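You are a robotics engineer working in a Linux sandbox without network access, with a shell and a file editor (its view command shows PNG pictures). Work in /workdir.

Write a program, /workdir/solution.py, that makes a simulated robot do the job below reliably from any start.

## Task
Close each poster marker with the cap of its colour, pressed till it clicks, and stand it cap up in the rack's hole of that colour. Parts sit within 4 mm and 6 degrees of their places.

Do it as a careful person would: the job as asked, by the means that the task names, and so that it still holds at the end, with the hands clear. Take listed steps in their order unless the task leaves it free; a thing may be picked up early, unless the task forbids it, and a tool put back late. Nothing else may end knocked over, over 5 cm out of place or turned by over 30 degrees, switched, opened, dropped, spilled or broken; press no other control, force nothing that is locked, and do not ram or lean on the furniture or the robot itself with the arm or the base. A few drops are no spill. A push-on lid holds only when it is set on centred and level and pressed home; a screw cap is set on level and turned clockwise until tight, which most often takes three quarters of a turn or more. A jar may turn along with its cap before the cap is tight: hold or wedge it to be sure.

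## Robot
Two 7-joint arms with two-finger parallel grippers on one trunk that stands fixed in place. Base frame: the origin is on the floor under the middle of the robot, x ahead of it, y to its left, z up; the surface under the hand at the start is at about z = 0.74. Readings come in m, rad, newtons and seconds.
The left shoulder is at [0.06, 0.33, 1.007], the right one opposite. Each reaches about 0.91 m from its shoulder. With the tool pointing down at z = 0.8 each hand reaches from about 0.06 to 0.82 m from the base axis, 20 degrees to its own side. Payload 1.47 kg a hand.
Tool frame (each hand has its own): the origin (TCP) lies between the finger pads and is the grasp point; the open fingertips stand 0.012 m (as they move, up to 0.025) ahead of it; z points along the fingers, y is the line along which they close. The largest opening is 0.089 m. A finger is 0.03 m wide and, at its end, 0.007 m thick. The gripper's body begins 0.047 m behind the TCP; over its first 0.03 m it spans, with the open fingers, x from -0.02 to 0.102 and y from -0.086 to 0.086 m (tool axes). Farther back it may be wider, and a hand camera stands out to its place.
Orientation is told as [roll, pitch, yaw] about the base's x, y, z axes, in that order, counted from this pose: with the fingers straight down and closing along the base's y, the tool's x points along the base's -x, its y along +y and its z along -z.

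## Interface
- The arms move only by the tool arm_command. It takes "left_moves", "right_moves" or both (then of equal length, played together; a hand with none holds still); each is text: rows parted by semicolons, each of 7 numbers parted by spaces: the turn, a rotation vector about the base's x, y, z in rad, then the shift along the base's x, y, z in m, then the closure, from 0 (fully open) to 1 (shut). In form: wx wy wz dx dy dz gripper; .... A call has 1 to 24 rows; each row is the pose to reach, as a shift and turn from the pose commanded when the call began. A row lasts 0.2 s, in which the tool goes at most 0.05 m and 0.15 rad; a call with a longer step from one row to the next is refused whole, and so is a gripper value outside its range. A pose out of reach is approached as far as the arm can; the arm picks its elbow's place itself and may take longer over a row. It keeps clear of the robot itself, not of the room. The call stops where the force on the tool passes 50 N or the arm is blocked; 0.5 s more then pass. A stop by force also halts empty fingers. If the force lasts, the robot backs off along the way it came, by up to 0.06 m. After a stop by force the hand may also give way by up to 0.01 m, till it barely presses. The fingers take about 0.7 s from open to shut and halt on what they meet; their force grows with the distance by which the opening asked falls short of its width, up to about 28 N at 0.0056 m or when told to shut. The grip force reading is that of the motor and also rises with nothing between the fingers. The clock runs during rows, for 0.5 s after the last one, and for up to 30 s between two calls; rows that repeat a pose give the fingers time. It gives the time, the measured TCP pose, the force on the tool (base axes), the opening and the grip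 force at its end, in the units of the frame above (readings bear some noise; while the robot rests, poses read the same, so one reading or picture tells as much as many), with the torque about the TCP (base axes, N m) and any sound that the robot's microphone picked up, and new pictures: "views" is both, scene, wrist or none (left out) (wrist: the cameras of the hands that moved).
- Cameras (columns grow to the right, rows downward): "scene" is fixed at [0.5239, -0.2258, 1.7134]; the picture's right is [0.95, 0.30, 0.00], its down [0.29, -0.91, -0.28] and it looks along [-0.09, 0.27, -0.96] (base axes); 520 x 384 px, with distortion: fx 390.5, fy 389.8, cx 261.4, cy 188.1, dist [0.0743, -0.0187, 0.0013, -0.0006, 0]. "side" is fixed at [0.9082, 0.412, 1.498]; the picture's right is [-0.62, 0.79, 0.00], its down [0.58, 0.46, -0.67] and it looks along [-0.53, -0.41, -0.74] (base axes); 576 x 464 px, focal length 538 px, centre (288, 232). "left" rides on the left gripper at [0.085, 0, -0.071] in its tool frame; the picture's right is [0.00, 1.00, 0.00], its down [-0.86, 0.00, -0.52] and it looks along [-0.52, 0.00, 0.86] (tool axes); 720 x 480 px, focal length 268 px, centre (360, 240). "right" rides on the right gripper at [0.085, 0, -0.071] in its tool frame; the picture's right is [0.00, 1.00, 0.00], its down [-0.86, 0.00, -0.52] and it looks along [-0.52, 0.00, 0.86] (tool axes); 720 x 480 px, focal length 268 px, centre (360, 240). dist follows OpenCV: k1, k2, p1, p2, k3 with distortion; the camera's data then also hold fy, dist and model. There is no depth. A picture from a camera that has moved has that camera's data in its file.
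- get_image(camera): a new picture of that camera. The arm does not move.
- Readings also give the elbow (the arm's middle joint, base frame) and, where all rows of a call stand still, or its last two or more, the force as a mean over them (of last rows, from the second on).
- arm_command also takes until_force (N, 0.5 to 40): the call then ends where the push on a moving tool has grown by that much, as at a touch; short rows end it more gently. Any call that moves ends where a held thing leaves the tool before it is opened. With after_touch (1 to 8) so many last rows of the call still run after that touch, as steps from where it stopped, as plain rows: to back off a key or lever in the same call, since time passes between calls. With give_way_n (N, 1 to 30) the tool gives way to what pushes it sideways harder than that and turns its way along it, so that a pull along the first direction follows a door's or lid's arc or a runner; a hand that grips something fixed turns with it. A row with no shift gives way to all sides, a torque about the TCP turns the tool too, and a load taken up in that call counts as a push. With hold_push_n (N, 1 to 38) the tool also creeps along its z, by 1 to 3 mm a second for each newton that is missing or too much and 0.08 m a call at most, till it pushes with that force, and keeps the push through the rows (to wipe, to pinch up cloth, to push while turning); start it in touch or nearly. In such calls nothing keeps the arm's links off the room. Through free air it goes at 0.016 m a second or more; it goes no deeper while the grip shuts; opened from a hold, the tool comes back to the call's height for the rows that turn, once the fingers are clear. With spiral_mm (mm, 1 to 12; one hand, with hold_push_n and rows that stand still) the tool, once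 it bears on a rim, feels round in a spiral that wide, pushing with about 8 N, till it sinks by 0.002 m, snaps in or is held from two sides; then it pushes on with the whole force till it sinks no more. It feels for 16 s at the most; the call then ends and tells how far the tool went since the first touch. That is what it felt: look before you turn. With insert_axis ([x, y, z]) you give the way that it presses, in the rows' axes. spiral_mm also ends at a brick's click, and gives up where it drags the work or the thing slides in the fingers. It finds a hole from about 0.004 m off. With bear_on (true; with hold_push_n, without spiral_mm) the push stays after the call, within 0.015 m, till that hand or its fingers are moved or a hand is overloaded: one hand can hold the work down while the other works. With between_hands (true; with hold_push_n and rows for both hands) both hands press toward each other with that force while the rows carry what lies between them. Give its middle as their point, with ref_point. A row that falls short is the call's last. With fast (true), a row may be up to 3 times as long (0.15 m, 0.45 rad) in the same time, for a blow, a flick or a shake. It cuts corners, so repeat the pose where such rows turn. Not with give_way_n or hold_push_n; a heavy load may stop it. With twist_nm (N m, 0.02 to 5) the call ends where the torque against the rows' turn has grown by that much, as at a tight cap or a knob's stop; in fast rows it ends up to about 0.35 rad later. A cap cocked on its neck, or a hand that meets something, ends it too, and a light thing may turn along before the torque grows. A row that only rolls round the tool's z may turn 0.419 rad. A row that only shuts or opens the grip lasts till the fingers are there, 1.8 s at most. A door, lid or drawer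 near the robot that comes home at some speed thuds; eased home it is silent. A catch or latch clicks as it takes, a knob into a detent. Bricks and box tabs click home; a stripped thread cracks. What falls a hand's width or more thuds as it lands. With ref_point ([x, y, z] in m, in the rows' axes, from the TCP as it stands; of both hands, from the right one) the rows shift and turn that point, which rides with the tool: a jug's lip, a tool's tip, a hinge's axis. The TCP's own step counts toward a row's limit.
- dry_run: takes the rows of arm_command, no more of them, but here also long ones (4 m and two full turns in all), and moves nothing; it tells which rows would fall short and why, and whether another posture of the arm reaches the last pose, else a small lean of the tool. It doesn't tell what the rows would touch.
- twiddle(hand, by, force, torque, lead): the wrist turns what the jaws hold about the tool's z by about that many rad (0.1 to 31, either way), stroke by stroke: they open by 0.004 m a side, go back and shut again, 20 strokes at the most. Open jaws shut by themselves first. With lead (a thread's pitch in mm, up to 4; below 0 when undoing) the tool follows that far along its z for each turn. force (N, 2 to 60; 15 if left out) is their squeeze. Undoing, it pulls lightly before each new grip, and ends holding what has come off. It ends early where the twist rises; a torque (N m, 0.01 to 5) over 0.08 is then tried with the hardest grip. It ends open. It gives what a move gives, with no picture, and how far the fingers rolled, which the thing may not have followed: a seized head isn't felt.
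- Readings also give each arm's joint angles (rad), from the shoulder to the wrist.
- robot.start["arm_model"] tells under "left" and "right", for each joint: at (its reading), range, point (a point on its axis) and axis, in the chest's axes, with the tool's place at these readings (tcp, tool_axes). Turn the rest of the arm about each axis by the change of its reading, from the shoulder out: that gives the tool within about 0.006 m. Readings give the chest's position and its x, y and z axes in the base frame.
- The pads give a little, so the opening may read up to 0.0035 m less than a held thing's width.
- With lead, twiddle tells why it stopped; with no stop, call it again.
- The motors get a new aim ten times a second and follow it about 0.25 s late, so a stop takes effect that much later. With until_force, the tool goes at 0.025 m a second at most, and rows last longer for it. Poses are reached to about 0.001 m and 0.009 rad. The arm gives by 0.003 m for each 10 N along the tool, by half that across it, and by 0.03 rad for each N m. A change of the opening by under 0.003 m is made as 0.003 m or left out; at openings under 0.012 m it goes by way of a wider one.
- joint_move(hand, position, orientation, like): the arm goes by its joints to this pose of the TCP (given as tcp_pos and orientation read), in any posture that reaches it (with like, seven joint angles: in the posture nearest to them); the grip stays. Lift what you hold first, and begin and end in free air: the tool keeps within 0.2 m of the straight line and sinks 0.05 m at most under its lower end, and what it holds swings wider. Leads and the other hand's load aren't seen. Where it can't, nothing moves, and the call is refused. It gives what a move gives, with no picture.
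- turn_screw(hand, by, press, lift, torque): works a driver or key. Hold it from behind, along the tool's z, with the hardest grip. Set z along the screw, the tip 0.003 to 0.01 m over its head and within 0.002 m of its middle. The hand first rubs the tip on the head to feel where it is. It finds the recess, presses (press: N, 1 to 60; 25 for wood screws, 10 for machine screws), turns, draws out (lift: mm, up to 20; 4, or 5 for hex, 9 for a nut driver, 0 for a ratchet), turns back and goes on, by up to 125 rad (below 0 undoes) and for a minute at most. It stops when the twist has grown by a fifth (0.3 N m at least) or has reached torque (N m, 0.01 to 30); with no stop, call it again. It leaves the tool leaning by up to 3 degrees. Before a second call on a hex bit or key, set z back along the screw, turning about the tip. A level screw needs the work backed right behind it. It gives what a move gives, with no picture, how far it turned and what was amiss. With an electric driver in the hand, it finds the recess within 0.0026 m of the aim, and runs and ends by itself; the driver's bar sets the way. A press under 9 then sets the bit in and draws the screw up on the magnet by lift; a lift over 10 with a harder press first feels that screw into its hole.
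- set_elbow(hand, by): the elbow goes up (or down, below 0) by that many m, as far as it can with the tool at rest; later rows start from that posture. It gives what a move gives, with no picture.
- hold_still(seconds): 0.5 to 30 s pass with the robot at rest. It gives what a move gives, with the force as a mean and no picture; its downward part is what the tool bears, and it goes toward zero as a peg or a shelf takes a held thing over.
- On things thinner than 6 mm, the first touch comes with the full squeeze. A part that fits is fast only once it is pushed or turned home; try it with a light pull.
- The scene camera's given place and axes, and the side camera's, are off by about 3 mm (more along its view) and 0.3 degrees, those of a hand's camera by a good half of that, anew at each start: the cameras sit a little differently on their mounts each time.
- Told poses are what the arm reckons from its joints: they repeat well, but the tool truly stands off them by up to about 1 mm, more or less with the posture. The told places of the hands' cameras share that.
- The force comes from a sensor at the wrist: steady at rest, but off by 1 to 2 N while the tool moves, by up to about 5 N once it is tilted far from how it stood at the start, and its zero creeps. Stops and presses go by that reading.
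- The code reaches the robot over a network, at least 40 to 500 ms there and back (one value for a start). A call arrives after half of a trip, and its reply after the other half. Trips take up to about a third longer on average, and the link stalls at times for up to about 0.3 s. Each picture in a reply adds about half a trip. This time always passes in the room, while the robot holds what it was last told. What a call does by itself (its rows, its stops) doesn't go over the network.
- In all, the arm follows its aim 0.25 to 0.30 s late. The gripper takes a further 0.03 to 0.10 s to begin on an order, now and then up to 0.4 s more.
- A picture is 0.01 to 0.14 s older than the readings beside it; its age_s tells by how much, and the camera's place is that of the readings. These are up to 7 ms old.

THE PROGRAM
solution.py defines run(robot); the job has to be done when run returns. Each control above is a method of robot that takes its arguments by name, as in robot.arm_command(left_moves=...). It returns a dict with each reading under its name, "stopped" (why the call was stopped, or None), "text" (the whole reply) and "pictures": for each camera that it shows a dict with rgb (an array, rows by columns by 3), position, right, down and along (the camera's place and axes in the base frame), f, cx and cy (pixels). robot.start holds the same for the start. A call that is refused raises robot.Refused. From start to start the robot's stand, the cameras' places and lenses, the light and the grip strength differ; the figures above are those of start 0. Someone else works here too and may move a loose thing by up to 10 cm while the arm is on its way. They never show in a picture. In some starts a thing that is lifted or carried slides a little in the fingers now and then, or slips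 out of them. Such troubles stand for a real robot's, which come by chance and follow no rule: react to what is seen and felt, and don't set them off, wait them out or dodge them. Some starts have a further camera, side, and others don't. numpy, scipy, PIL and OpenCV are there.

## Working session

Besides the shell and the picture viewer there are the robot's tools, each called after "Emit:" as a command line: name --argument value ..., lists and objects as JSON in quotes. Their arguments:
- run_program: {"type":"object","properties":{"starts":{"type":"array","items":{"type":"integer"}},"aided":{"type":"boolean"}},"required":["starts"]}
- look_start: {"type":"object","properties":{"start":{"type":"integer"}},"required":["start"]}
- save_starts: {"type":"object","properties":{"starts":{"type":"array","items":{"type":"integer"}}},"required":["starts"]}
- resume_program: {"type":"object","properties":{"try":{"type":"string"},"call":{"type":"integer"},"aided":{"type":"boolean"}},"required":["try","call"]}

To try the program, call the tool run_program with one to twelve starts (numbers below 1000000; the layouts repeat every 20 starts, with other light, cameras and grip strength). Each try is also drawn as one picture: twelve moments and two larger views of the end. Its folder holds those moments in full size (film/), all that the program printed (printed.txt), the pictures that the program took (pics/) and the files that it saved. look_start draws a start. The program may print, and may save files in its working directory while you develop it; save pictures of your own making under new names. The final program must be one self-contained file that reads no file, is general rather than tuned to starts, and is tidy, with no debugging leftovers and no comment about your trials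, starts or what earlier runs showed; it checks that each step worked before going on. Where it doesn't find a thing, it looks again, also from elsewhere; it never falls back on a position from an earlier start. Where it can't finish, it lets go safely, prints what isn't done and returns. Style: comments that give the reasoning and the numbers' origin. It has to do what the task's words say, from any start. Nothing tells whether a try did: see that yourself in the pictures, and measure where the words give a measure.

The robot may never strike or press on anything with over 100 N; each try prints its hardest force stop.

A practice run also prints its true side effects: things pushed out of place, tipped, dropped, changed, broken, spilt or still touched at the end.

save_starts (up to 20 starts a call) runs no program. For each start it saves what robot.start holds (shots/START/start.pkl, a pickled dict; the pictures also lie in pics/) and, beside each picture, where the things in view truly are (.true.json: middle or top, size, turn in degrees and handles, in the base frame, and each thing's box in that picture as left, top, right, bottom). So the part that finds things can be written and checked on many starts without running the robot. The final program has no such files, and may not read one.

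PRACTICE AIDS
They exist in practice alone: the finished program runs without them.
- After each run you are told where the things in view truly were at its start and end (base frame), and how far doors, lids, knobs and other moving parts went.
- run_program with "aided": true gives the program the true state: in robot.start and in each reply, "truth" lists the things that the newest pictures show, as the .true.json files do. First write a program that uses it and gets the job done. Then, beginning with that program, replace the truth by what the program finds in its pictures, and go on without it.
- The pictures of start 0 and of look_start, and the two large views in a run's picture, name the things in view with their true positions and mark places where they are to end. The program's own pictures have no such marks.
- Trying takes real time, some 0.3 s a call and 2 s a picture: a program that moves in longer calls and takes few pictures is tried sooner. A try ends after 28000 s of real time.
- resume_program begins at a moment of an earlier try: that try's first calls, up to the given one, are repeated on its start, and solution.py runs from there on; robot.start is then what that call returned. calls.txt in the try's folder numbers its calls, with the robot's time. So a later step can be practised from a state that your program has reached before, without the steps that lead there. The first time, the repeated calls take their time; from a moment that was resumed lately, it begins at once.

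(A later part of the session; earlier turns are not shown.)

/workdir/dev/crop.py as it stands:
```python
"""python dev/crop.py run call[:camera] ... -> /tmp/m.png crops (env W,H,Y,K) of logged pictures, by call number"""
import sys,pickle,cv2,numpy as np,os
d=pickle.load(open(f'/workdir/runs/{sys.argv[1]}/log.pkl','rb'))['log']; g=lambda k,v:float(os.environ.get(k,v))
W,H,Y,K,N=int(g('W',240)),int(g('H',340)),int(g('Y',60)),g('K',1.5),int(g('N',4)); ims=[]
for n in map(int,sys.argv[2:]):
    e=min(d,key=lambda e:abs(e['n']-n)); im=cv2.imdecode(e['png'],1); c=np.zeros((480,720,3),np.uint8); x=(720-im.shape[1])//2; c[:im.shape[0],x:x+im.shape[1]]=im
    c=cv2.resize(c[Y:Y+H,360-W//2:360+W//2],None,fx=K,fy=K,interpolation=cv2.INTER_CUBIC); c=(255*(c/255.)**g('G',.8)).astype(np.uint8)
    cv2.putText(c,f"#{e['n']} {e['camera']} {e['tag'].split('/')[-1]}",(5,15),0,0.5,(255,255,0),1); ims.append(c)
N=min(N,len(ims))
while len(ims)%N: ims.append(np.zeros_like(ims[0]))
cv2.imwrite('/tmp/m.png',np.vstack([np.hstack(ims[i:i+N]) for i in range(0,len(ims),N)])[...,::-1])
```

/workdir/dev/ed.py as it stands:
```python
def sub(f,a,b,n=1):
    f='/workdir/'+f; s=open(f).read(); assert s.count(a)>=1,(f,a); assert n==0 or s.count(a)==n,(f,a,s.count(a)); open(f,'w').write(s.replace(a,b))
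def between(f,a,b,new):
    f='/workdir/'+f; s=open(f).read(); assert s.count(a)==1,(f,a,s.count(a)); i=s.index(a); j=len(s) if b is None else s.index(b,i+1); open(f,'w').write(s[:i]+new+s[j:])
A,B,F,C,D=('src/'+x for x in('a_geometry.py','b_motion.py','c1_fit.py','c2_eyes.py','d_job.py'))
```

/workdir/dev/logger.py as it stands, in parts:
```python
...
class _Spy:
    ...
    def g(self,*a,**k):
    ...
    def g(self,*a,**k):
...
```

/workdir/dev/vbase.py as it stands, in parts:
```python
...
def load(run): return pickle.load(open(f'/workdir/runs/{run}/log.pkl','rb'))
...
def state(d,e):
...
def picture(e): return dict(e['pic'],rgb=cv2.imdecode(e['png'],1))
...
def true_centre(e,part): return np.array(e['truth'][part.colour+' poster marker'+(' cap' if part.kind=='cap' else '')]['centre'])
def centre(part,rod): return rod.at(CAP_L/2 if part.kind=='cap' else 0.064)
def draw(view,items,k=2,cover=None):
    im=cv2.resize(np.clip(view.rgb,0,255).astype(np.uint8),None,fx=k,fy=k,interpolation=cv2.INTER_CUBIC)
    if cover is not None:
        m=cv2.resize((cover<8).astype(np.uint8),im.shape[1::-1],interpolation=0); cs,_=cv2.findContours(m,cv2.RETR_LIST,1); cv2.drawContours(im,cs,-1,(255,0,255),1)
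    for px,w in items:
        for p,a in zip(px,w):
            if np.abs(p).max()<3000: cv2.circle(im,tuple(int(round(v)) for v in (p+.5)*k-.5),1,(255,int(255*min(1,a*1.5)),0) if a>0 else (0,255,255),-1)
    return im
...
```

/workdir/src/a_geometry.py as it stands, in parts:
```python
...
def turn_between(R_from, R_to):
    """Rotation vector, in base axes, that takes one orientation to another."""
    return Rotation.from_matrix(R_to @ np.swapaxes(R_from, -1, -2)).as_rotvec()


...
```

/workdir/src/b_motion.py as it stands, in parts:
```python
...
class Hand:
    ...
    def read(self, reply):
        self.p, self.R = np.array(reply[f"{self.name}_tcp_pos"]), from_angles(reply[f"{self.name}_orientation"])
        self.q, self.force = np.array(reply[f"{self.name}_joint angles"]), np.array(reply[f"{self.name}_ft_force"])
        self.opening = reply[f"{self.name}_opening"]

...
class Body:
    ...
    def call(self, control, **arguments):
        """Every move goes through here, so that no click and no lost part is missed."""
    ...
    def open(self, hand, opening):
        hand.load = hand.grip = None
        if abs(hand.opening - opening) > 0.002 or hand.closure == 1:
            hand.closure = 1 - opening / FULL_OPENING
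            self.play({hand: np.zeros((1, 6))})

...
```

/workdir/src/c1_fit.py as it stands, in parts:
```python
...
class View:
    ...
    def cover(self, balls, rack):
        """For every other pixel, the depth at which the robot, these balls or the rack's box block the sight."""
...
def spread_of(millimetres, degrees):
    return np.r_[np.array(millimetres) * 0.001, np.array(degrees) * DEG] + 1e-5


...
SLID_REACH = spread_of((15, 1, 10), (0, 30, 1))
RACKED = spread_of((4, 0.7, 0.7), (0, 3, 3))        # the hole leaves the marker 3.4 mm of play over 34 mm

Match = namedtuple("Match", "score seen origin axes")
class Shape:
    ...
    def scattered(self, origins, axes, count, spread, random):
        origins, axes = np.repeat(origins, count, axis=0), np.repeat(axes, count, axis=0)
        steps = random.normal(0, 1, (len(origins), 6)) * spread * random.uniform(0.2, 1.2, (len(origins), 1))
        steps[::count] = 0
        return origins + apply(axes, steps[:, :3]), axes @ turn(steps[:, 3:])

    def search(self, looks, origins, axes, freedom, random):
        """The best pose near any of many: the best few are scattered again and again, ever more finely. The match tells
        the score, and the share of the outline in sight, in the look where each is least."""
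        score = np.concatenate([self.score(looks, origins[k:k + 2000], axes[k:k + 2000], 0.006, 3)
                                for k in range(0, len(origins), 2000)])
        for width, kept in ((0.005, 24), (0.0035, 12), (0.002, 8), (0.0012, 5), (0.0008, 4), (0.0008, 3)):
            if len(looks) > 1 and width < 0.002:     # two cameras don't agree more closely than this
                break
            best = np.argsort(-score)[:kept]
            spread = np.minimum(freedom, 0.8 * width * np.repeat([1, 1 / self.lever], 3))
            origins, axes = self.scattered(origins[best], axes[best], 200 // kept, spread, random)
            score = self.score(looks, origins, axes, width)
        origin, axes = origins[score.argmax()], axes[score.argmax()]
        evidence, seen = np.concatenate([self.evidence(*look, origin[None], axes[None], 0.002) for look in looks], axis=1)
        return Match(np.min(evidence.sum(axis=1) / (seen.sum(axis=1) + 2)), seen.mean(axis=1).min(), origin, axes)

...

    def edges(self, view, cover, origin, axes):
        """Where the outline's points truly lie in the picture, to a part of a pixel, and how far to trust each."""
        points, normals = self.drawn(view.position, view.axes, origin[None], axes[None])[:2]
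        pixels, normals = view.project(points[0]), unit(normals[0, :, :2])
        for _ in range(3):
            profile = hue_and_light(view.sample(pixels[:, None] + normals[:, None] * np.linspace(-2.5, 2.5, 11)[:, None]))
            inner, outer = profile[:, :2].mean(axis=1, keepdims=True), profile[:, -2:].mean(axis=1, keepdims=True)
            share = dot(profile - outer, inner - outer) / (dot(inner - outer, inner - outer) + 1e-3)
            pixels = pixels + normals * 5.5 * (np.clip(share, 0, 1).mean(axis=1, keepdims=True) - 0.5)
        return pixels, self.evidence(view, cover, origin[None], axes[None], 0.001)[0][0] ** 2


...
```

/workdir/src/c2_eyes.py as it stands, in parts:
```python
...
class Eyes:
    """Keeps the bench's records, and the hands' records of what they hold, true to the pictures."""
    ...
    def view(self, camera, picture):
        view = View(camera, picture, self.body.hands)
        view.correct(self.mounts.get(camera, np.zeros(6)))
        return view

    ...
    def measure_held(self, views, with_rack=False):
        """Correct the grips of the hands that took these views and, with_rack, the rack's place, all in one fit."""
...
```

```bash
cd /workdir && sed -n 30,80p runs/015_start27/notes.txt | sed 's/array//g; s/  */ /g' | cut -c1-250; echo ....; sed -n 192,232p runs/015_start27/notes.txt | sed 's/array//g; s/  */ /g' | cut -c1-250
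```

```text
 99.8 #63 F 11.5 lat 1.4 hold -1.9 1.9 pos 776.7 690.3 
 100.8 #64 F 12.9 lat 1.0 hold -2.0 1.9 pos 776.3 690.0 
 101.9 #65 F 13.7 lat 0.2 hold -2.1 2.3 pos 773.9 687.7 
 102.9 #66 F 16.9 lat 0.8 hold -2.0 2.4 pos 774.9 688.8 
 104.0 #67 F 18.3 lat 1.6 hold -2.2 2.7 pos 774.9 688.8 
 105.0 #68 F 19.0 lat 1.4 hold -1.8 3.0 pos 773.5 687.5 
 106.0 #69 F 21.5 lat 0.2 hold -2.0 3.4 pos 773.5 687.5 
 107.1 #70 F 23.7 lat 1.6 hold -2.1 3.3 pos 774.9 689.0 
 108.1 #71 F 24.4 lat 1.1 hold -2.3 3.8 pos 773.6 688.0 
 109.2 #72 F 26.2 lat 1.5 hold -2.2 4.2 pos 773.4 687.9 
 110.2 #73 arm_command heard snap stopped None
 110.2 #73 F 25.7 lat 1.0 hold -2.8 4.5 pos 773.7 688.7 click
 111.2 #74 F 14.9 lat 3.9 hold -2.2 5.8 pos 766.1 681.1 click
 112.3 #75 F 6.1 lat 4.3 hold -1.8 6.8 pos 766.5 681.9 click
 113.3 #76 F 5.0 lat 1.5 hold -1.1 6.0 pos 770.7 686.0 click
 114.3 #77 F 3.2 lat 2.1 hold -1.3 4.2 pos 769.8 685.0 click
 115.4 #78 F 2.8 lat 1.6 hold -1.4 4.1 pos 771.0 686.3 click
 116.4 #79 F -0.1 lat 1.1 hold -0.2 3.0 pos 771.7 687.0 click
 116.4 #81 <measure_held> l d[ 0.2 -0.3 -0.3] 0.2° err [ 0.3 0.3 -1.2] | r d[ 1.6 -0.1 -0.5] 0.8° err [ 0.3 0.3 -1.2] [N2 0.74/0.55] lcl 0.74/0.55 rcl 0.92/0.52
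 120.0 #83 stand right
 120.0 #83 route right False None
 120.0 #83 stand_by left
 120.0 #83 route left True 3
 124.3 #86 route right False 3
 130.7 #91 <measure_held> r d[-0.8 0.2 -1.5] 0.2° err [-0. 0.9 0.7] rack [0.5 1. 0. ] [N1 0.68/0.71] rcl 0.73/0.62 rRK 0.88/0.89
 132.6 #93 <measure_held> r d[-98.7 10. -9.6] 52.9° err [41.6 1. 12.1] rack [-1.3 -5.8 0.2] [N1 0.49/0.90] [F1 0.69/0.97] rcl 0.76/0.90 rRK 0.92/0.96
 134.5 #94 OUT OF REACH
 134.5 #94 SHORT [-0.019 0.01 -0.001] [ 0.506 1.117 -0.045 0.386 0.002 1.614 -2.478] time: 134.5|left_tcp_pos: [0.5447, 0.2393, 0.9701]|left_orientation: [-0.002, 0.0, 0.52]|left_ft_force: [-0.2, 0.2, -0.5]|left_moment: [-0.04, -0.04, 0.0]|left_openi
 134.5 #94 TROUBLE the right arm fell short: out of reach
 134.5 #94 finish green
 134.5 #94 hand_over right
 134.5 #94 bring_together right left
 134.5 #94 route right False 3
 134.5 #94 REFUSED joint_move it found no way there; nothing moved [([ 0.335, 0.077, -0.155, 1.941, 0.016, 1.122, -2.449]), ([ 0.506, 1.117, -0.045, 0.386, 0.002, 1.614, -2.478])] [ 0.478 0.836 -0.092 0.801 0.298 1.623 -1.63 ]
 146.8 #98 route left True 3
 152.8 #101 together [ 0.538 -0.001 0.924] [0.573 0.188 0.798] [ 0.415 0.567 -0.07 1.332 0.564 1.51 -0.826] [ 1.047 0.18 -0.075 2.709 0.637 -0.843 0.26 ]
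 152.8 #103 <measure_held> r d[99.1 -9.6 10.4] 53.1° err [-0.7 -0.1 -0.3] [N2 0.06/0.75] [F2 0.86/0.68] lcl 0.93/0.68 rcl 0.87/0.79
 152.8 #103 TROUBLE the green closed marker has shifted in the fingers
 152.8 #103 finish green
 152.8 #103 stand right
 152.8 #103 stand_by left
 152.8 #103 route left True 3
 160.2 #106 route right False 3
 164.8 #110 <measure_held> r d[ 0.2 -0.4 -1.1] 0.3° err [-0.2 1. 0.6] rack [0.9 5.6 0.1] [N1 0.70/0.68] rcl 0.73/0.59 rRK 0.88/0.91
 166.7 #112 <measure_held> r d[-0.7 -0. -0.3] 0.5° err [-0.2 0.4 1.4] rack [ 0.2 0. -0.1] [N1 0.51/0.89] [F1 0.60/0.85] rcl 0.61/0.80 rRK 0.92/0.96
 171.0 #114 TOUCH True left 6.5 F [-0.5 -0.1 0.9]
 174.5 #118 <check_racked> [True] rcl 0.64/0.68
 174.5 #118 finish blue
 174.5 #118 pick right blue cap
 177.5 #119 route right False 3
 182.3 #123 <update> blue cap err [1.1 0.2 1. ] rca 0.86/1.00
....
 427.8 #308 stand_by left
 429.3 #309 route right True 4
 440.2 #317 <measure_held> r d[-1.6 0.1 1.3] 0.8° err [-0.1 0.8 1.9] rack [ 0.1 0.4 -0.8] [N1 0.67/0.70] rcl 0.72/0.60 rRK 0.88/0.71
 442.1 #319 <measure_held> r d[-0.1 0.3 -1. ] 0.3° err [-1.1 0.3 1.2] rack [ 0.3 -0.2 0.3] [N1 0.72/0.92] rcl 0.76/0.83 rRK 0.89/0.81
 446.4 #321 TOUCH True left 6.7 F [-0.5 0.3 0.4]
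 449.9 #325 <check_racked> [True] rcl 0.68/0.69
 449.9 #325 finish purple
 449.9 #325 pick right purple marker
 452.7 #326 route right False 3
 458.6 #331 <update> purple marker err [ 2. -0.5 1. ] rma 0.78/1.00
 467.5 #336 picked at 56.1 ang 75 open 0.0156 q [ 0.061 0.117 0.171 2.4 -0.199 0.382 -2.735]
 467.5 #336 pick left purple cap
 470.5 #339 <update> purple cap err [ 1.2 -1.1 1. ] lca 0.86/1.00
 477.3 #343 picked at 17.0 ang 0 open 0.0171 q [ 0.56 0.215 -0.086 2.152 0.028 0.771 -0.065]
 477.3 #343 put_cap_on right left
 477.3 #343 bring_together right left
 477.3 #343 TROUBLE no place where both hands can reach the purple marker
 477.3 #343 finish purple
 477.3 #343 put_cap_on right left
 477.3 #343 bring_together right left
 477.3 #343 TROUBLE no place where both hands can reach the purple marker
 477.3 #343 finish purple
 477.3 #343 put_cap_on right left
 477.3 #343 bring_together right left
 477.3 #343 TROUBLE no place where both hands can reach the purple marker
 477.3 #343 finish purple
 477.3 #343 lay_down left
 495.8 #350 lay_down right
 495.8 #350 stand_by left
 497.6 #351 route right False 3
 521.8 #367 <examine> purple marker err [2.2 0.1 1. ] [-0.914 0.407 0. ] truth [66.0, 90] 
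 521.8 #367 stand_by right
 531.5 #372 stand_by right
 531.5 #372 stand_by right
 539.5 #376 <examine> purple cap err [ 1.3 -0.8 1. ] [-0. -0. 1.] truth [-17.0, 0] 
 539.5 #376 <find> 
 539.5 #376 pick left purple cap
 543.9 #379 <update> purple cap err [ 0.3 -1.1 1. ] lca 0.85/1.00
 551.2 #383 picked at 18.1 ang -15 open 0.0177 q [ 0.656 0.564 -0.082 1.639 -0.26 0.969 -1.358]
 551.2 #383 pick right purple marker
 553.1 #384 stand_by left
```

```bash
cd /workdir && sed -n 158,215p runs/015_start25/notes.txt | sed 's/array//g; s/  */ /g' | cut -c1-270
```

```text
 420.7 #262 <update> black cap err [-1.3 -0.2 0.6] rca 0.69/1.00
 429.0 #266 picked at 17.0 ang 0 open 0.0179 q [ 0.726 0.614 -0.079 1.543 0.063 0.99 -2.51 ]
 429.0 #266 pick left black marker
 435.7 #270 <update> black marker err [ 0.5 -1.9 0.6] lma 0.83/1.00
 445.1 #275 picked at 43.9 ang 105 open 0.0156 q [ 0.606 0.506 -0.637 1.822 0.314 1.187 2.974]
 445.1 #275 put_cap_on left right
 445.1 #275 bring_together left right
 445.1 #275 stand_by right
 447.9 #276 route left False None
 447.9 #276 stand_by right
 449.6 #277 route left True 3
 469.6 #286 together [0.579 0.075 0.845] [-0.04 -0.431 0.902] [ 0.056 0.794 -0.117 1.881 1.566 1.464 -2.738] [ 0.642 0.421 -0.138 1.707 0.571 0.831 0.103]
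 469.6 #288 <measure_held> rca 0.39/0.51
 469.6 #288 TROUBLE the black cap isn't seen in the right hand
 469.6 #288 finish black
 469.6 #288 put_cap_on left right
 469.6 #288 bring_together left right
 473.6 #289 together [0.579 0.075 0.845] [-0.039 -0.431 0.902] [ 0.056 0.794 -0.117 1.881 1.566 1.464 -2.738] [ 0.641 0.424 -0.134 1.712 0.578 0.822 0.094]
 473.6 #291 <measure_held> l d[ 0.1 0. -0.2] 0.5° err [ 0.3 1.1 -1.1] | r d[-0.4 0.2 -0.3] 0.1° err [-0.1 0.2 0.3] rca 0.44/0.40 [N2 0.65/0.64] lma 0.64/0.78 rma 0.75/0.66
 476.1 #294 <measure_held> l d[ 0.1 -0.1 0.2] 0.1° err [ 0.5 0.8 -1. ] | r d[-4.6 -0.2 0.1] 0.5° err [-5.1 0.5 0.6] [N2 0.42/0.36] [F2 0.31/0.66] lca 0.52/0.38 rca 0.38/0.45 [N2 0.67/0.62] lma 0.64/0.77 rma 0.68/0.76
 478.9 #297 <measure_held> l d[ 0.1 -0. 0.1] 0.1° err [ 0.6 0.8 -0.9] | r d[-6.4 -0. 1.7] 0.3° err [-11.4 0.7 -2.2] [N2 0.38/0.34] [F2 0.40/0.55] lca 0.43/0.40 rca 0.34/0.66 [N2 0.66/0.62] lma 0.64/0.79 rma 0.67/0.74
 481.6 #300 <measure_held> l d[-0.3 0.4 -0.2] 0.1° err [ 0.1 1. -1.2] | r d[ 4.7 0. -0.8] 0.6° err [-6.3 0.5 -0.7] [N2 0.39/0.40] [F2 0.36/0.49] lca 0.46/0.38 rca 0.36/0.43 [N2 0.66/0.62] lma 0.65/0.74 rma 0.70/0.65
 484.3 #303 <measure_held> l d[ 0.3 -0.4 0.1] 0.1° err [ 0.5 0.9 -0.9] | r d[-5.7 -0. 1.8] 0.4° err [-11.6 0.6 -3.3] [N2 0.39/0.34] [F2 0.31/0.60] lca 0.50/0.45 rca 0.38/0.55 [N2 0.66/0.62] lma 0.63/0.82 rma 0.69/0.70
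 486.9 #306 <measure_held> l d[-0.5 0.3 0.1] 0.3° err [-0. 1. -1.4] | r d[ 8.3 -0.1 -1.5] 1.1° err [-4.3 0.7 -0.7] [N2 0.33/0.38] [F2 0.31/0.68] lca 0.48/0.36 rca 0.35/0.51 [N2 0.65/0.63] [F2 0.66/0.59] lma 0.64/0.80 rma 0.70/0.67
 489.8 #309 <measure_held> l d[ 0.3 -0. -0.1] 0.4° err [ 0.4 1. -1. ] | r d[-0.9 0.1 0.2] 0.1° err [-4.8 0.2 -1.3] [N2 0.40/0.36] [F2 0.34/0.43] lca 0.48/0.38 rca 0.37/0.49 [N2 0.66/0.63] lma 0.64/0.79 rma 0.74/0.66
 494.4 #311 TOUCH True left 20.1 F [-0.2 -0.4 0.6]
 495.6 #314 <measure_held> l d[-0.1 0.1 -0.1] 0.3° err [-0.3 0.3 -1.2] | r d[0.2 0. 0. ] 0.2° err [-5. 0.5 -0.2] [N2 0.41/0.43] [F2 0.33/0.64] lca 0.51/0.38 rca 0.36/0.45 [N2 0.68/0.66] lma 0.64/0.79 rma 0.75/0.66
 500.5 #316 TOUCH True left 13.2 F [-1.1 -0.2 0.6]
 503.4 #318 lay_down right
 503.4 #318 stand_by left
 503.4 #318 route left True 3
 506.0 #319 MOVED orange poster marker [0.544, 0.256, 0.757] -> [0.544, 0.272, 0.757] -90.0 90
 523.6 #329 TROUBLE the black cap doesn't go on
 523.6 #329 finish black
 532.0 #334 stand_by left
 532.0 #334 stand_by left
 540.5 #338 <examine> black cap err [-1.8 -0.5 0.6] [-0. -0. 1.] truth [17.0, 0] 
 540.5 #338 PLACE orange marker (([0.479, 0.256, 0.758]), ([ 1. , -0.01, -0. ])) -> (([0.48 , 0.276, 0.758]), ([ 1. , -0.018, -0. ])) err [-0.5 2.7 0.6]
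 540.5 #338 <find> 
 540.5 #338 PLACE orange marker (([0.479, 0.256, 0.758]), ([ 1. , -0.01, -0. ])) -> (([0.48 , 0.276, 0.758]), ([ 1. , -0.018, -0. ])) err [-0.5 2.7 0.6]
 540.5 #338 pick right black cap
 545.7 #341 <update> black cap err [-1.5 -0.7 0.6] rca 0.63/1.00
 554.2 #345 picked at 17.0 ang 0 open 0.0179 q [ 0.606 0.677 0.002 1.44 -0.002 1.025 -2.007]
 554.2 #345 put_cap_on left right
 554.2 #345 bring_together left right
 554.2 #345 stand_by right
 566.0 #351 together [0.463 0.091 0.844] [-0.227 -0.404 0.886] [-0.017 0.874 -0.012 1.667 0.972 1.695 -2.63 ] [ 0.998 0.068 -0.22 2.276 0.407 0.363 -2.162]
 566.0 #353 <measure_held> l d[-0.4 -0.3 0.3] 0.2° err [ 0.7 0.5 -1.9] | r d[-0.2 -0.2 -0.4] 0.1° err [-0.5 -0.2 1.3] rca 0.69/0.36 [N2 0.58/0.62] [F2 0.58/0.62] lma 0.56/0.82 rma 0.65/0.67
 568.9 #356 <measure_held> l d[ 0.1 -0.1 -0. ] 0.3° err [ 0.5 0.2 -1.9] | r d[0.2 0.1 1.1] 0.3° err [-0.2 0.1 -0.3] [N2 0.59/0.36] [F2 0.57/0.38] lca 0.54/0.36 rca 0.70/0.85 [N2 0.54/0.60] [F2 0.57/0.61] lma 0.57/0.79 rma 0.66/0.65
 574.2 #358 TOUCH True left 6.9 F [-0.5 -1.5 1.7]
 574.2 #358 press right
 575.4 #359 F 2.5 lat 0.7 hold 0.3 0.7 pos 635.4 532.1 
 576.7 #360 F 5.2 lat 0.6 hold -0.1 0.5 pos 636.5 533.3 
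 577.9 #361 F 7.3 lat 0.5 hold -0.8 0.4 pos 636.3 532.9 
 579.2 #362 F 8.9 lat 1.0 hold -1.2 0.9 pos 635.7 532.5 
 580.4 #363 F 12.1 lat 1.5 hold -1.6 2.0 pos 637.6 534.5 
 581.7 #364 F 13.9 lat 1.3 hold -1.6 1.9 pos 636.7 533.9 
 583.0 #365 arm_command heard snap stopped None
```

```bash
cd /workdir && W=260 H=400 Y=20 K=1.5 N=4 python dev/crop.py 015_start27 91 93 110 112 && cp /tmp/m.png /tmp/m1.png && W=260 H=360 Y=60 K=1.5 N=4 python dev/crop.py 015_start25 287 288 293 294 && cp /tmp/m.png /tmp/m2.png
```

```text
(no output)
```

View /tmp/m1.png

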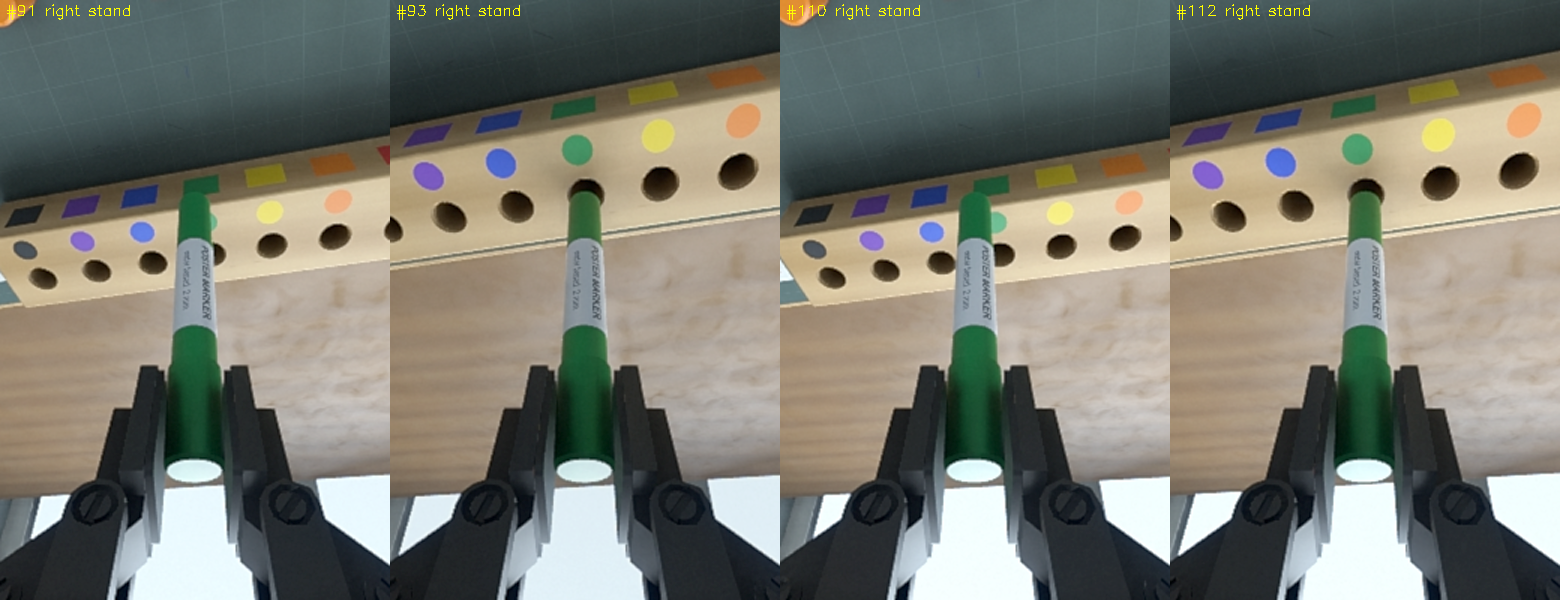

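View /tmp/m2.png

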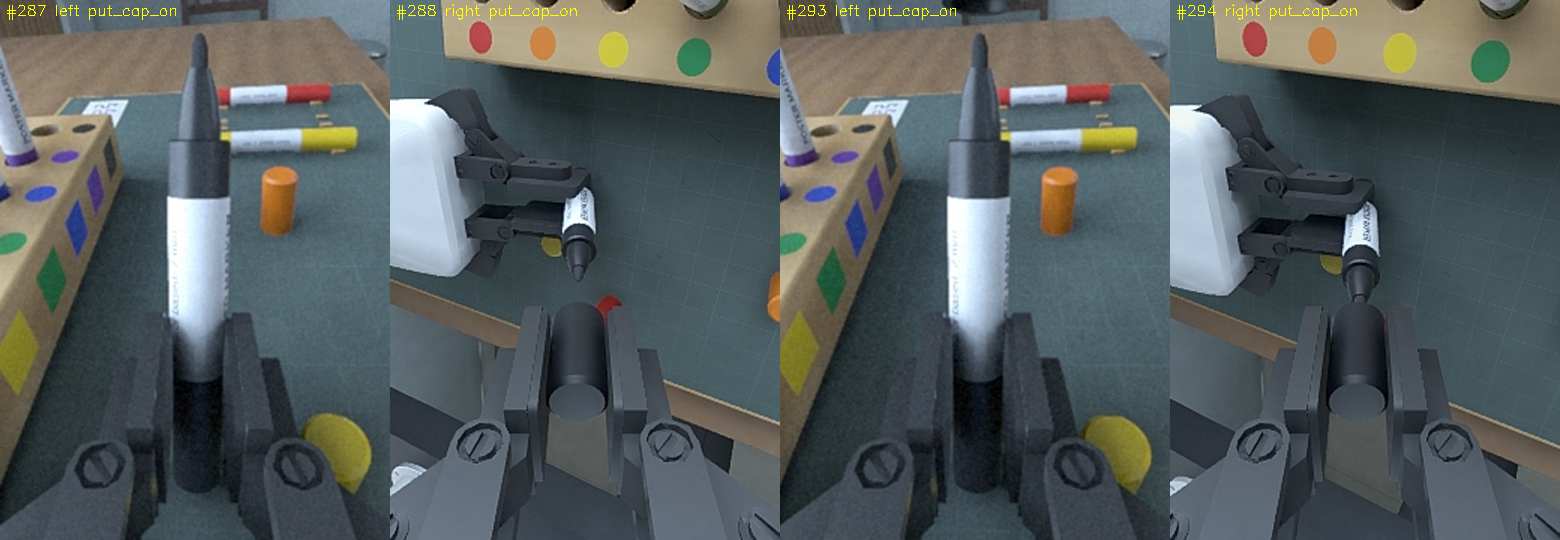

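```bash
cd /workdir && cat > dev/t_show.py <<'E'
"""t_show.py run call [call..]: replay measure_held and draw the sightings (crop env W,H,Y,K)"""
exec(open('/workdir/dev/vbase.py').read())
d=load(sys.argv[1]); L=d['log']; g=lambda k,v:float(os.environ.get(k,v)); W,H,Y,K=int(g('W',240)),int(g('H',400)),int(g('Y',0)),int(g('K',2)); ims=[]
_s=Eyes.sight; ALL=[]
def _s2(self,shape,view,reach):
    r=_s(self,shape,view,reach); ALL.append(r); return r
Eyes.sight=_s2
for n in map(int,sys.argv[2:]):
    i=min(range(len(L)),key=lambda i:abs(L[i]['n']-n)); es=[L[i]] if L[i]['tag'].endswith('stand') else L[i-1:i+1]
    body,bench=state(d,es[0]); eyes=Eyes(body,bench); eyes.mounts=es[0]['mounts']; V=[eyes.view(x['camera'],picture(x)) for x in es]; ALL.clear()
    try: eyes.measure_held(V,len(es)==1)
    except Trouble as t: print(t)
    print(n,[(r[1][1].camera,str(r[1][0].part),round(r[0].score,2)) for r in ALL],[(str(h.load),np.round(1e3*(centre(h.load,h.rod)-true_centre(es[-1],h.load)),1)) for h in body.hands if h.load])
    for v in V:
        part=next((h.load for h in body.hands if h.load and h.load.kind=='cap'),None) or v.hand.load
        im=draw(v,[(r[1][2],r[1][3]**.5) for r in ALL if r[1][1] is v],K,eyes.cover(v,part))
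        ims.append((255*(im[Y*K:(Y+H)*K,(360-W//2)*K:(360+W//2)*K]/255)**.8).astype(np.uint8))
cv2.imwrite('/tmp/m.png',np.hstack(ims)[...,::-1])
E
W=160 H=360 K=2 python dev/t_show.py 015_start25 294 297
```

```text
294 [('left', 'black cap', np.float64(0.58)), ('right', 'black cap', np.float64(0.55)), ('left', 'black marker', np.float64(0.64)), ('right', 'black marker', np.float64(0.73))] [('black marker', array([ 0.5,  0.4, -1.1])), ('black cap', array([-5.6,  1.4, -0.9]))]
297 [('left', 'black cap', np.float64(0.48)), ('right', 'black cap', np.float64(0.44)), ('left', 'black marker', np.float64(0.61)), ('right', 'black marker', np.float64(0.7))] [('black marker', array([ 0.4,  0.3, -1.4])), ('black cap', array([-5.8,  1.4, -1.8]))]
```

View /tmp/m.png

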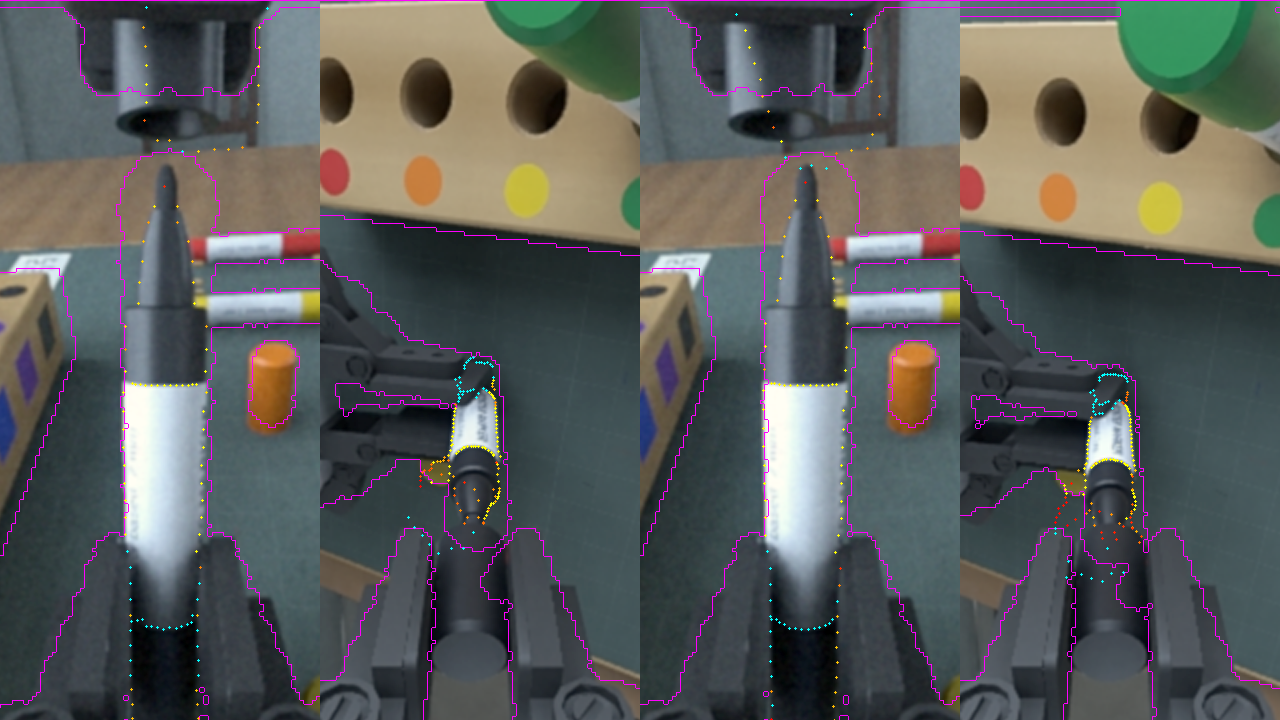

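```bash
cd /workdir && cp -r src /tmp/src_v1 && ALLR="013_start21 013_start22 014_start23 014_start24 015_start25 015_start26 015_start27 015_start28 015_start29 015_start30" && (time LIM=3.5 python dev/t_held.py 015_start25 015_start26 015_start27 > /tmp/h0a.txt 2>&1 & LIM=3.5 python dev/t_held.py 015_start28 015_start29 015_start30 013_start21 > /tmp/h0b.txt 2>&1; wait); cat /tmp/h0a.txt /tmp/h0b.txt | cut -c1-220
```

```text
25 287 the black cap isn't seen in the right hand r0.39/0.57
25 293 put_c black marker [ 0.5  0.4 -1.1] 0° black cap [-5.6  1.4 -0.9] 0° N20.38/0.34 F20.27/0.64 l0.58/0.36 r0.55/0.85 N20.64/0.63 F20.66/0.63 l0.64/0.80 r0.73/0.67
25 296 put_c black marker [ 0.4  0.3 -1.4] 0° black cap [-5.8  1.4 -1.8] 0° N20.38/0.32 F20.32/0.62 l0.48/0.36 r0.44/0.81 N20.67/0.60 l0.61/0.81 r0.70/0.65
25 299 put_c black marker [ 0.6  0.9 -0.8] 0° black cap [-17.2   1.1  -4.1] 0° N20.36/0.40 F20.34/0.47 l0.46/0.45 r0.35/0.57 N20.66/0.60 l0.63/0.79 r0.70/0.66
25 302 put_c black marker [ 0.5  1.  -0.9] 0° black cap [-11.6   0.6  -3.2] 1° N20.38/0.40 F20.34/0.64 l0.50/0.45 r0.36/0.47 N20.66/0.60 l0.64/0.84 r0.71/0.69
25 305 put_c black marker [-0.   1.3 -1.1] 0° black cap [-4.6  0.7 -0.6] 1° N20.34/0.38 F20.30/0.57 l0.44/0.38 r0.34/0.49 N20.67/0.61 l0.63/0.81 r0.66/0.76
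25 308 put_c black marker [ 0.4  1.  -1. ] 0° black cap [-5.2 -0.2 -0.6] 0° N20.39/0.36 F20.32/0.62 l0.46/0.40 r0.40/0.70 N20.65/0.62 l0.63/0.79 r0.71/0.70
25 313 put_c black marker [-0.3  0.3 -1.2] 0° black cap [-5.3  0.5 -0.2] 0° N20.39/0.38 F20.31/0.66 l0.50/0.40 r0.39/0.40 N20.68/0.62 l0.65/0.80 r0.73/0.66
25 355 put_c black marker [ 0.8  0.3 -2. ] 0° black cap [-3.5  1.6  0.5] 0° N20.52/0.36 F20.63/0.36 l0.56/0.43 r0.71/0.85 N20.55/0.60 F20.56/0.59 l0.54/0.87 r0.65/0.66
015_start25 {'put_c marker': [1.4, 2.0, 2.2], 'put_c cap': [1.2, 6.2, 17.7], 'finis closed': [1.6, 2.0, 2.1], 'stand closed': [2.0, 2.3, 2.4], 'hand_ closed': [1.3, 1.6, 1.7]}
015_start26 {'put_c marker': [1.1, 1.5, 1.7], 'put_c cap': [1.0, 1.5, 1.8], 'finis closed': [1.2, 1.6, 1.7], 'stand closed': [1.9, 2.3, 3.4], 'hand_ closed': [1.0, 1.5, 1.5]}
27 93 stand green closed marker [28.2 -7.6  5.9] 49° N10.50/0.92 F10.75/0.98 r0.74/0.90 r0.92/0.96
015_start27 {'put_c marker': [1.2, 2.3, 2.4], 'put_c cap': [1.3, 1.8, 2.2], 'finis closed': [1.2, 1.9, 1.9], 'stand closed': [1.5, 2.3, 29.8], 'hand_ closed': [0.6, 0.7, 0.8]}
015_start28 {'put_c cap': [1.1, 1.6, 2.0], 'put_c marker': [2.4, 2.6, 2.7], 'finis closed': [2.1, 2.7, 2.8], 'stand closed': [1.3, 2.0, 2.2], 'hand_ closed': [2.0, 2.3, 2.3]}
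29 55 put_c black marker [ 0.2  1.  -2.6] 0° black cap [-3.6  1.4  0.4] 2° N20.57/0.38 F20.49/0.36 l0.61/0.43 r0.70/0.47 N20.62/0.65 F20.60/0.65 l0.58/0.79 r0.82/0.64
29 58 put_c black marker [ 0.2  1.7 -1.8] 0° black cap [-3.7  1.9 -3.9] 0° N20.54/0.38 F20.51/0.40 l0.62/0.40 r0.59/0.70 N20.59/0.65 F20.59/0.66 l0.59/0.79 r0.77/0.66
015_start29 {'put_c marker': [2.0, 2.7, 2.8], 'put_c cap': [1.5, 3.2, 5.7], 'finis closed': [1.9, 2.2, 2.2], 'stand closed': [1.6, 2.7, 3.4], 'hand_ closed': [1.6, 2.3, 2.3]}
015_start30 {'put_c marker': [1.2, 1.7, 2.1], 'put_c cap': [0.9, 1.6, 1.9], 'finis closed': [1.5, 1.8, 2.1], 'stand closed': [1.4, 2.3, 3.1], 'hand_ closed': [1.3, 1.4, 1.5]}
21 531 put_c black marker [ 0.4  1.3 -1.7] 0° black cap [-8.1  7.  -0.1] 0° N20.38/0.17 F20.36/0.17 l0.41/0.19 r0.75/0.85 N10.54/0.75 F10.57/0.89 l0.58/0.79
21 534 put_c black marker [ 0.3  1.2 -1.5] 0° black cap [-7.6  8.3 -3.9] 0° N20.36/0.47 F20.42/0.34 l0.36/0.55 r0.69/0.85 N10.57/0.75 F10.57/0.88 l0.55/0.74
21 574 stand black closed marker [ 2.3  2.2 -3.5] 1° N10.65/0.90 r0.75/0.79 r0.87/0.66
013_start21 {'put_c cap': [1.1, 7.0, 11.9], 'put_c marker': [1.2, 1.9, 2.2], 'finis closed': [1.8, 2.4, 2.5], 'stand closed': [1.0, 2.9, 4.7], 'hand_ closed': [1.5, 1.9, 2.1]}
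real	0m43.423s
user	0m42.660s
sys	0m0.295s
```

```bash
cd /workdir && python - <<'E'
exec(open('/workdir/dev/ed.py').read())
between(F,'    def search(self, looks','    def edges(self','''    def likelihood(self, origins, axes, reach):
        """A factor that favours poses near the guess, so that a highlight or a thing behind can't lead a search off."""
        away = np.c_[origins - self.origin, turn_between(self.axes, axes)].reshape(-1, 2, 3) @ self.axes
        return 1 / (1 + PK * np.sum((away.reshape(-1, 6) / np.maximum(reach, FINE_REACH)) ** 2, axis=1))

    def search(self, looks, origins, axes, freedom, random, guided=False):
        """The best pose near any of many: the best few are scattered again and again, ever more finely. The match tells
        the score, and the share of the outline in sight, in the look where each is least."""
        def rate(origins, axes, width, stride=1):
            return self.score(looks, origins, axes, width, stride) * (self.likelihood(origins, axes, freedom) if guided else 1)

        score = np.concatenate([rate(origins[k:k + 2000], axes[k:k + 2000], 0.006, 3) for k in range(0, len(origins), 2000)])
        for width, kept in ((0.005, 24), (0.0035, 12), (0.002, 8), (0.0012, 5), (0.0008, 4), (0.0008, 3)):
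            if len(looks) > 1 and width < 0.002:     # two cameras don't agree more closely than this
                break
            best = np.argsort(-score)[:kept]
            spread = np.minimum(freedom, 0.8 * width * np.repeat([1, 1 / self.lever], 3))
            origins, axes = self.scattered(origins[best], axes[best], 200 // kept, spread, random)
            score = rate(origins, axes, width)
        origin, axes = origins[score.argmax()], axes[score.argmax()]
        evidence, seen = np.concatenate([self.evidence(*look, origin[None], axes[None], 0.002) for look in looks], axis=1)
        return Match(np.min(evidence.sum(axis=1) / (seen.sum(axis=1) + 2)), seen.mean(axis=1).min(), origin, axes)

    def search_around(self, looks, reach, random, count=1000):
        poses = self.scattered(self.origin[None], self.axes[None], count, reach, random)
        return self.search(looks, *poses, reach, random, guided=True)

''')
sub(F,"RACKED = spread","FINE_REACH = spread_of((1, 1, 1), (1, 1, 1))\nimport os; PK=float(os.environ.get('PK',0.04))\nRACKED = spread")
E
cat > /tmp/th.sh <<'E'
cd /workdir; export LIM=${LIM:-3.5}
python dev/t_held.py 015_start25 015_start26 015_start27 013_start22 > /tmp/h0a.txt 2>&1 & python dev/t_held.py 015_start28 015_start29 015_start30 013_start21 > /tmp/h0b.txt 2>&1; wait; cat /tmp/h0a.txt /tmp/h0b.txt | sed "s/ marker//; s/'//g" | cut -c1-200 > /tmp/h.txt
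grep -v ^01 /tmp/h.txt | head -${HEAD:-25}; echo BAD $(grep -vc ^01 /tmp/h.txt); [ -n "$SUM" ] && grep ^01 /tmp/h.txt
E
SUM=1 sh /tmp/th.sh
```

```text
25 293 put_c black [ 0.5  0.8 -1.1] 0° black cap [-4.6  0.6  0.6] 0° N20.39/0.36 F20.40/0.34 l0.55/0.38 r0.40/0.32 N20.65/0.62 l0.65/0.75 r0.76/0.63
25 296 put_c black [ 0.3  0.9 -1.1] 0° black cap [-5.4  0.5 -0.7] 0° N20.37/0.36 F20.38/0.36 l0.47/0.38 r0.38/0.36 N20.64/0.63 F20.65/0.63 l0.62/0.80 r0.72/0.59
25 299 put_c black [ 0.1  1.1 -1.1] 0° black cap [-5.9  0.7 -0.9] 1° N20.31/0.40 F20.36/0.40 l0.44/0.38 r0.24/0.38 N20.67/0.60 l0.66/0.75 r0.69/0.62
25 302 put_c black [ 0.2  1.1 -1.1] 0° black cap [-5.3  0.2 -1.2] 0° N20.37/0.40 F20.39/0.40 l0.50/0.40 r0.35/0.40 N20.66/0.61 l0.63/0.80 r0.72/0.63
25 305 put_c black [ 0.6  1.  -0.9] 0° black cap [-18.1   0.6  -3.2] 1° N20.24/0.43 F20.37/0.43 l0.42/0.43 r0.26/0.49 N20.66/0.62 l0.64/0.77 r0.72/0.60
25 308 put_c black [ 0.4  1.  -1.1] 0° black cap [-5.1 -0.2 -0.5] 0° N20.37/0.40 F20.38/0.38 l0.45/0.36 r0.38/0.40 N20.66/0.64 l0.65/0.78 r0.74/0.60
25 313 put_c black [-0.4  0.4 -1.1] 0° black cap [-5.   0.6 -0.4] 0° N20.39/0.40 F20.41/0.40 l0.49/0.40 r0.41/0.43 N20.67/0.64 l0.64/0.75 r0.75/0.61
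22 127 put_c purple cap [  7.7  -2.3 -20.8] 2° purple [-0.6 -0.2 -0. ] 0° l0.88/0.85 N10.77/0.77 r0.77/0.76
22 130 put_c purple cap [  7.8  -2.7 -20.2] 0° purple [-0.6 -0.1  0.1] 0° N20.22/0.53 F20.23/0.36 l0.88/0.83 r0.31/0.40 N10.76/0.76 r0.76/0.76
22 135 put_c purple cap [  7.7  -2.  -20.3] 1° purple [-0.6 -0.1  0.1] 0° N20.12/0.53 F20.22/0.38 l0.88/0.85 r0.27/0.40 N10.76/0.76 r0.76/0.75
22 140 put_c purple cap [  7.7  -1.7 -20.7] 0° purple [-0.6 -0.1  0.1] 0° N20.14/0.53 F20.28/0.36 l0.89/0.85 r0.27/0.40 N10.76/0.77 r0.76/0.76
22 145 put_c purple cap [  7.7  -2.1 -20.4] 0° purple [-0.6 -0.2  0.2] 0° N20.17/0.53 F20.30/0.34 l0.89/0.85 r0.27/0.40 N10.75/0.76 r0.75/0.75
22 150 put_c purple cap [  7.3  -1.8 -20.9] 1° purple [-0.6 -0.1  0.2] 0° N20.15/0.53 F20.25/0.38 l0.89/0.85 r0.28/0.40 N10.76/0.75 r0.76/0.75
22 155 put_c purple cap [  7.5  -2.6 -21. ] 0° purple [-0.6  0.   0.1] 0° N20.24/0.40 F20.35/0.36 l0.89/0.85 r0.26/0.40 N10.77/0.78 r0.77/0.77
22 160 put_c purple cap [  7.8  -2.5 -20.3] 0° purple [-0.6 -0.2  0.2] 0° N20.18/0.53 F20.27/0.36 l0.89/0.85 r0.28/0.40 N10.76/0.74 r0.76/0.74
22 198 put_c purple cap [ 2.4 -2.   4. ] 0° purple [ 0.4 -0.1  0.1] 1° l0.67/0.36 N20.78/0.61 l0.87/0.61 r0.79/0.77
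22 207 put_c purple cap [-0.4  3.6  5.7] 58° purple [ 0.5 -1.   0.2] 0° N20.39/0.36 F20.62/0.30 l0.88/0.85 r0.70/0.28 N20.74/0.59 l0.76/0.59 r0.78/0.79
22 212 put_c purple cap [-1.3  3.9  7. ] 54° purple [ 0.5 -0.1  0.3] 0° N20.36/0.34 F20.65/0.28 l0.85/0.85 r0.69/0.28 N20.77/0.61 l0.76/0.63 r0.78/0.77
22 562 put_c orange [-0.6 -0.2 -2. ] 0° orange cap [-7.8  0.6  7.3] 0° r0.70/0.36 N20.75/0.62 l0.77/0.78 r0.82/0.61
22 565 put_c orange [-0.5 -0.1 -1.8] 0° orange cap [-8.7  0.5  8.2] 0° N20.55/0.32 F20.48/0.36 l0.67/0.32 r0.62/0.34 N20.75/0.58 l0.76/0.79 r0.84/0.58
22 570 put_c orange [-0.3  0.  -1.6] 0° orange cap [ 4.4 -2.7  6.9] 1° r0.75/0.85 N10.77/0.79 l0.76/0.79
22 579 put_c orange [-0.5 -0.5 -2.3] 1° orange cap [-4.5 -0.2  0.3] 28° N20.50/0.43 F20.68/0.45 l0.65/0.47 r0.80/0.45 N10.76/0.80 l0.78/0.79
22 582 put_c orange [-0.4 -1.1 -3.6] 1° orange cap [-0.3 -0.1 -0.8] 50° N20.58/0.40 F20.76/0.57 l0.87/0.57 r0.84/0.45 N10.75/0.81 l0.77/0.81
22 587 put_c orange [-0.8 -2.9 -4.9] 1° orange cap [-4.7  1.1  1.7] 0° N20.60/0.40 F20.57/0.40 l0.59/0.45 r0.83/0.83 N10.74/0.81 l0.76/0.81
22 592 put_c orange [-1.6 -4.2 -7. ] 1° orange cap [-4.  -0.3  0.4] 0° N20.58/0.43 F20.62/0.49 l0.56/0.43 r0.80/0.83 N20.29/0.30 F20.33/0.27 l0.76/0.82 r0.32/0.86
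BAD 30
015_start25 {put_c: [1.5, 1.9, 2.0], put_c cap: [1.0, 5.4, 18.4], finis closed: [1.5, 2.1, 2.1], stand closed: [2.2, 2.6, 2.8], hand_ closed: [1.3, 1.6, 1.7]}
015_start26 {put_c: [1.1, 1.6, 1.7], put_c cap: [1.0, 1.5, 1.7], finis closed: [1.2, 1.6, 1.8], stand closed: [1.9, 2.1, 2.2], hand_ closed: [1.1, 1.4, 1.4]}
015_start27 {put_c: [1.3, 2.2, 2.3], put_c cap: [1.0, 1.9, 2.0], finis closed: [1.3, 1.8, 1.8], stand closed: [1.7, 2.0, 2.3], hand_ closed: [1.1, 1.6, 1.7]}
013_start22 {put_c: [1.4, 2.5, 8.3], put_c cap: [2.0, 21.9, 22.5], finis closed: [1.6, 1.9, 2.1], stand closed: [1.9, 2.3, 2.4], hand_ closed: [1.2, 1.9, 2.1]}
015_start28 {put_c cap: [1.0, 1.8, 1.9], put_c: [2.3, 2.6, 2.7], finis closed: [2.0, 2.6, 2.8], stand closed: [1.3, 2.1, 2.4], hand_ closed: [2.0, 2.3, 2.3]}
015_start29 {put_c: [1.9, 2.8, 3.0], put_c cap: [1.6, 2.9, 3.6], finis closed: [1.8, 2.3, 2.4], stand closed: [1.5, 2.8, 3.4], hand_ closed: [1.6, 2.3, 2.3]}
015_start30 {put_c: [1.2, 1.6, 2.1], put_c cap: [0.9, 1.6, 2.3], finis closed: [1.4, 1.7, 2.0], stand closed: [1.0, 2.1, 2.2], hand_ closed: [1.3, 1.5, 1.5]}
013_start21 {put_c cap: [1.1, 6.6, 12.1], put_c: [1.1, 1.9, 2.0], finis closed: [2.0, 2.4, 2.4], stand closed: [1.0, 2.5, 4.6], hand_ closed: [1.6, 1.9, 2.1]}
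```

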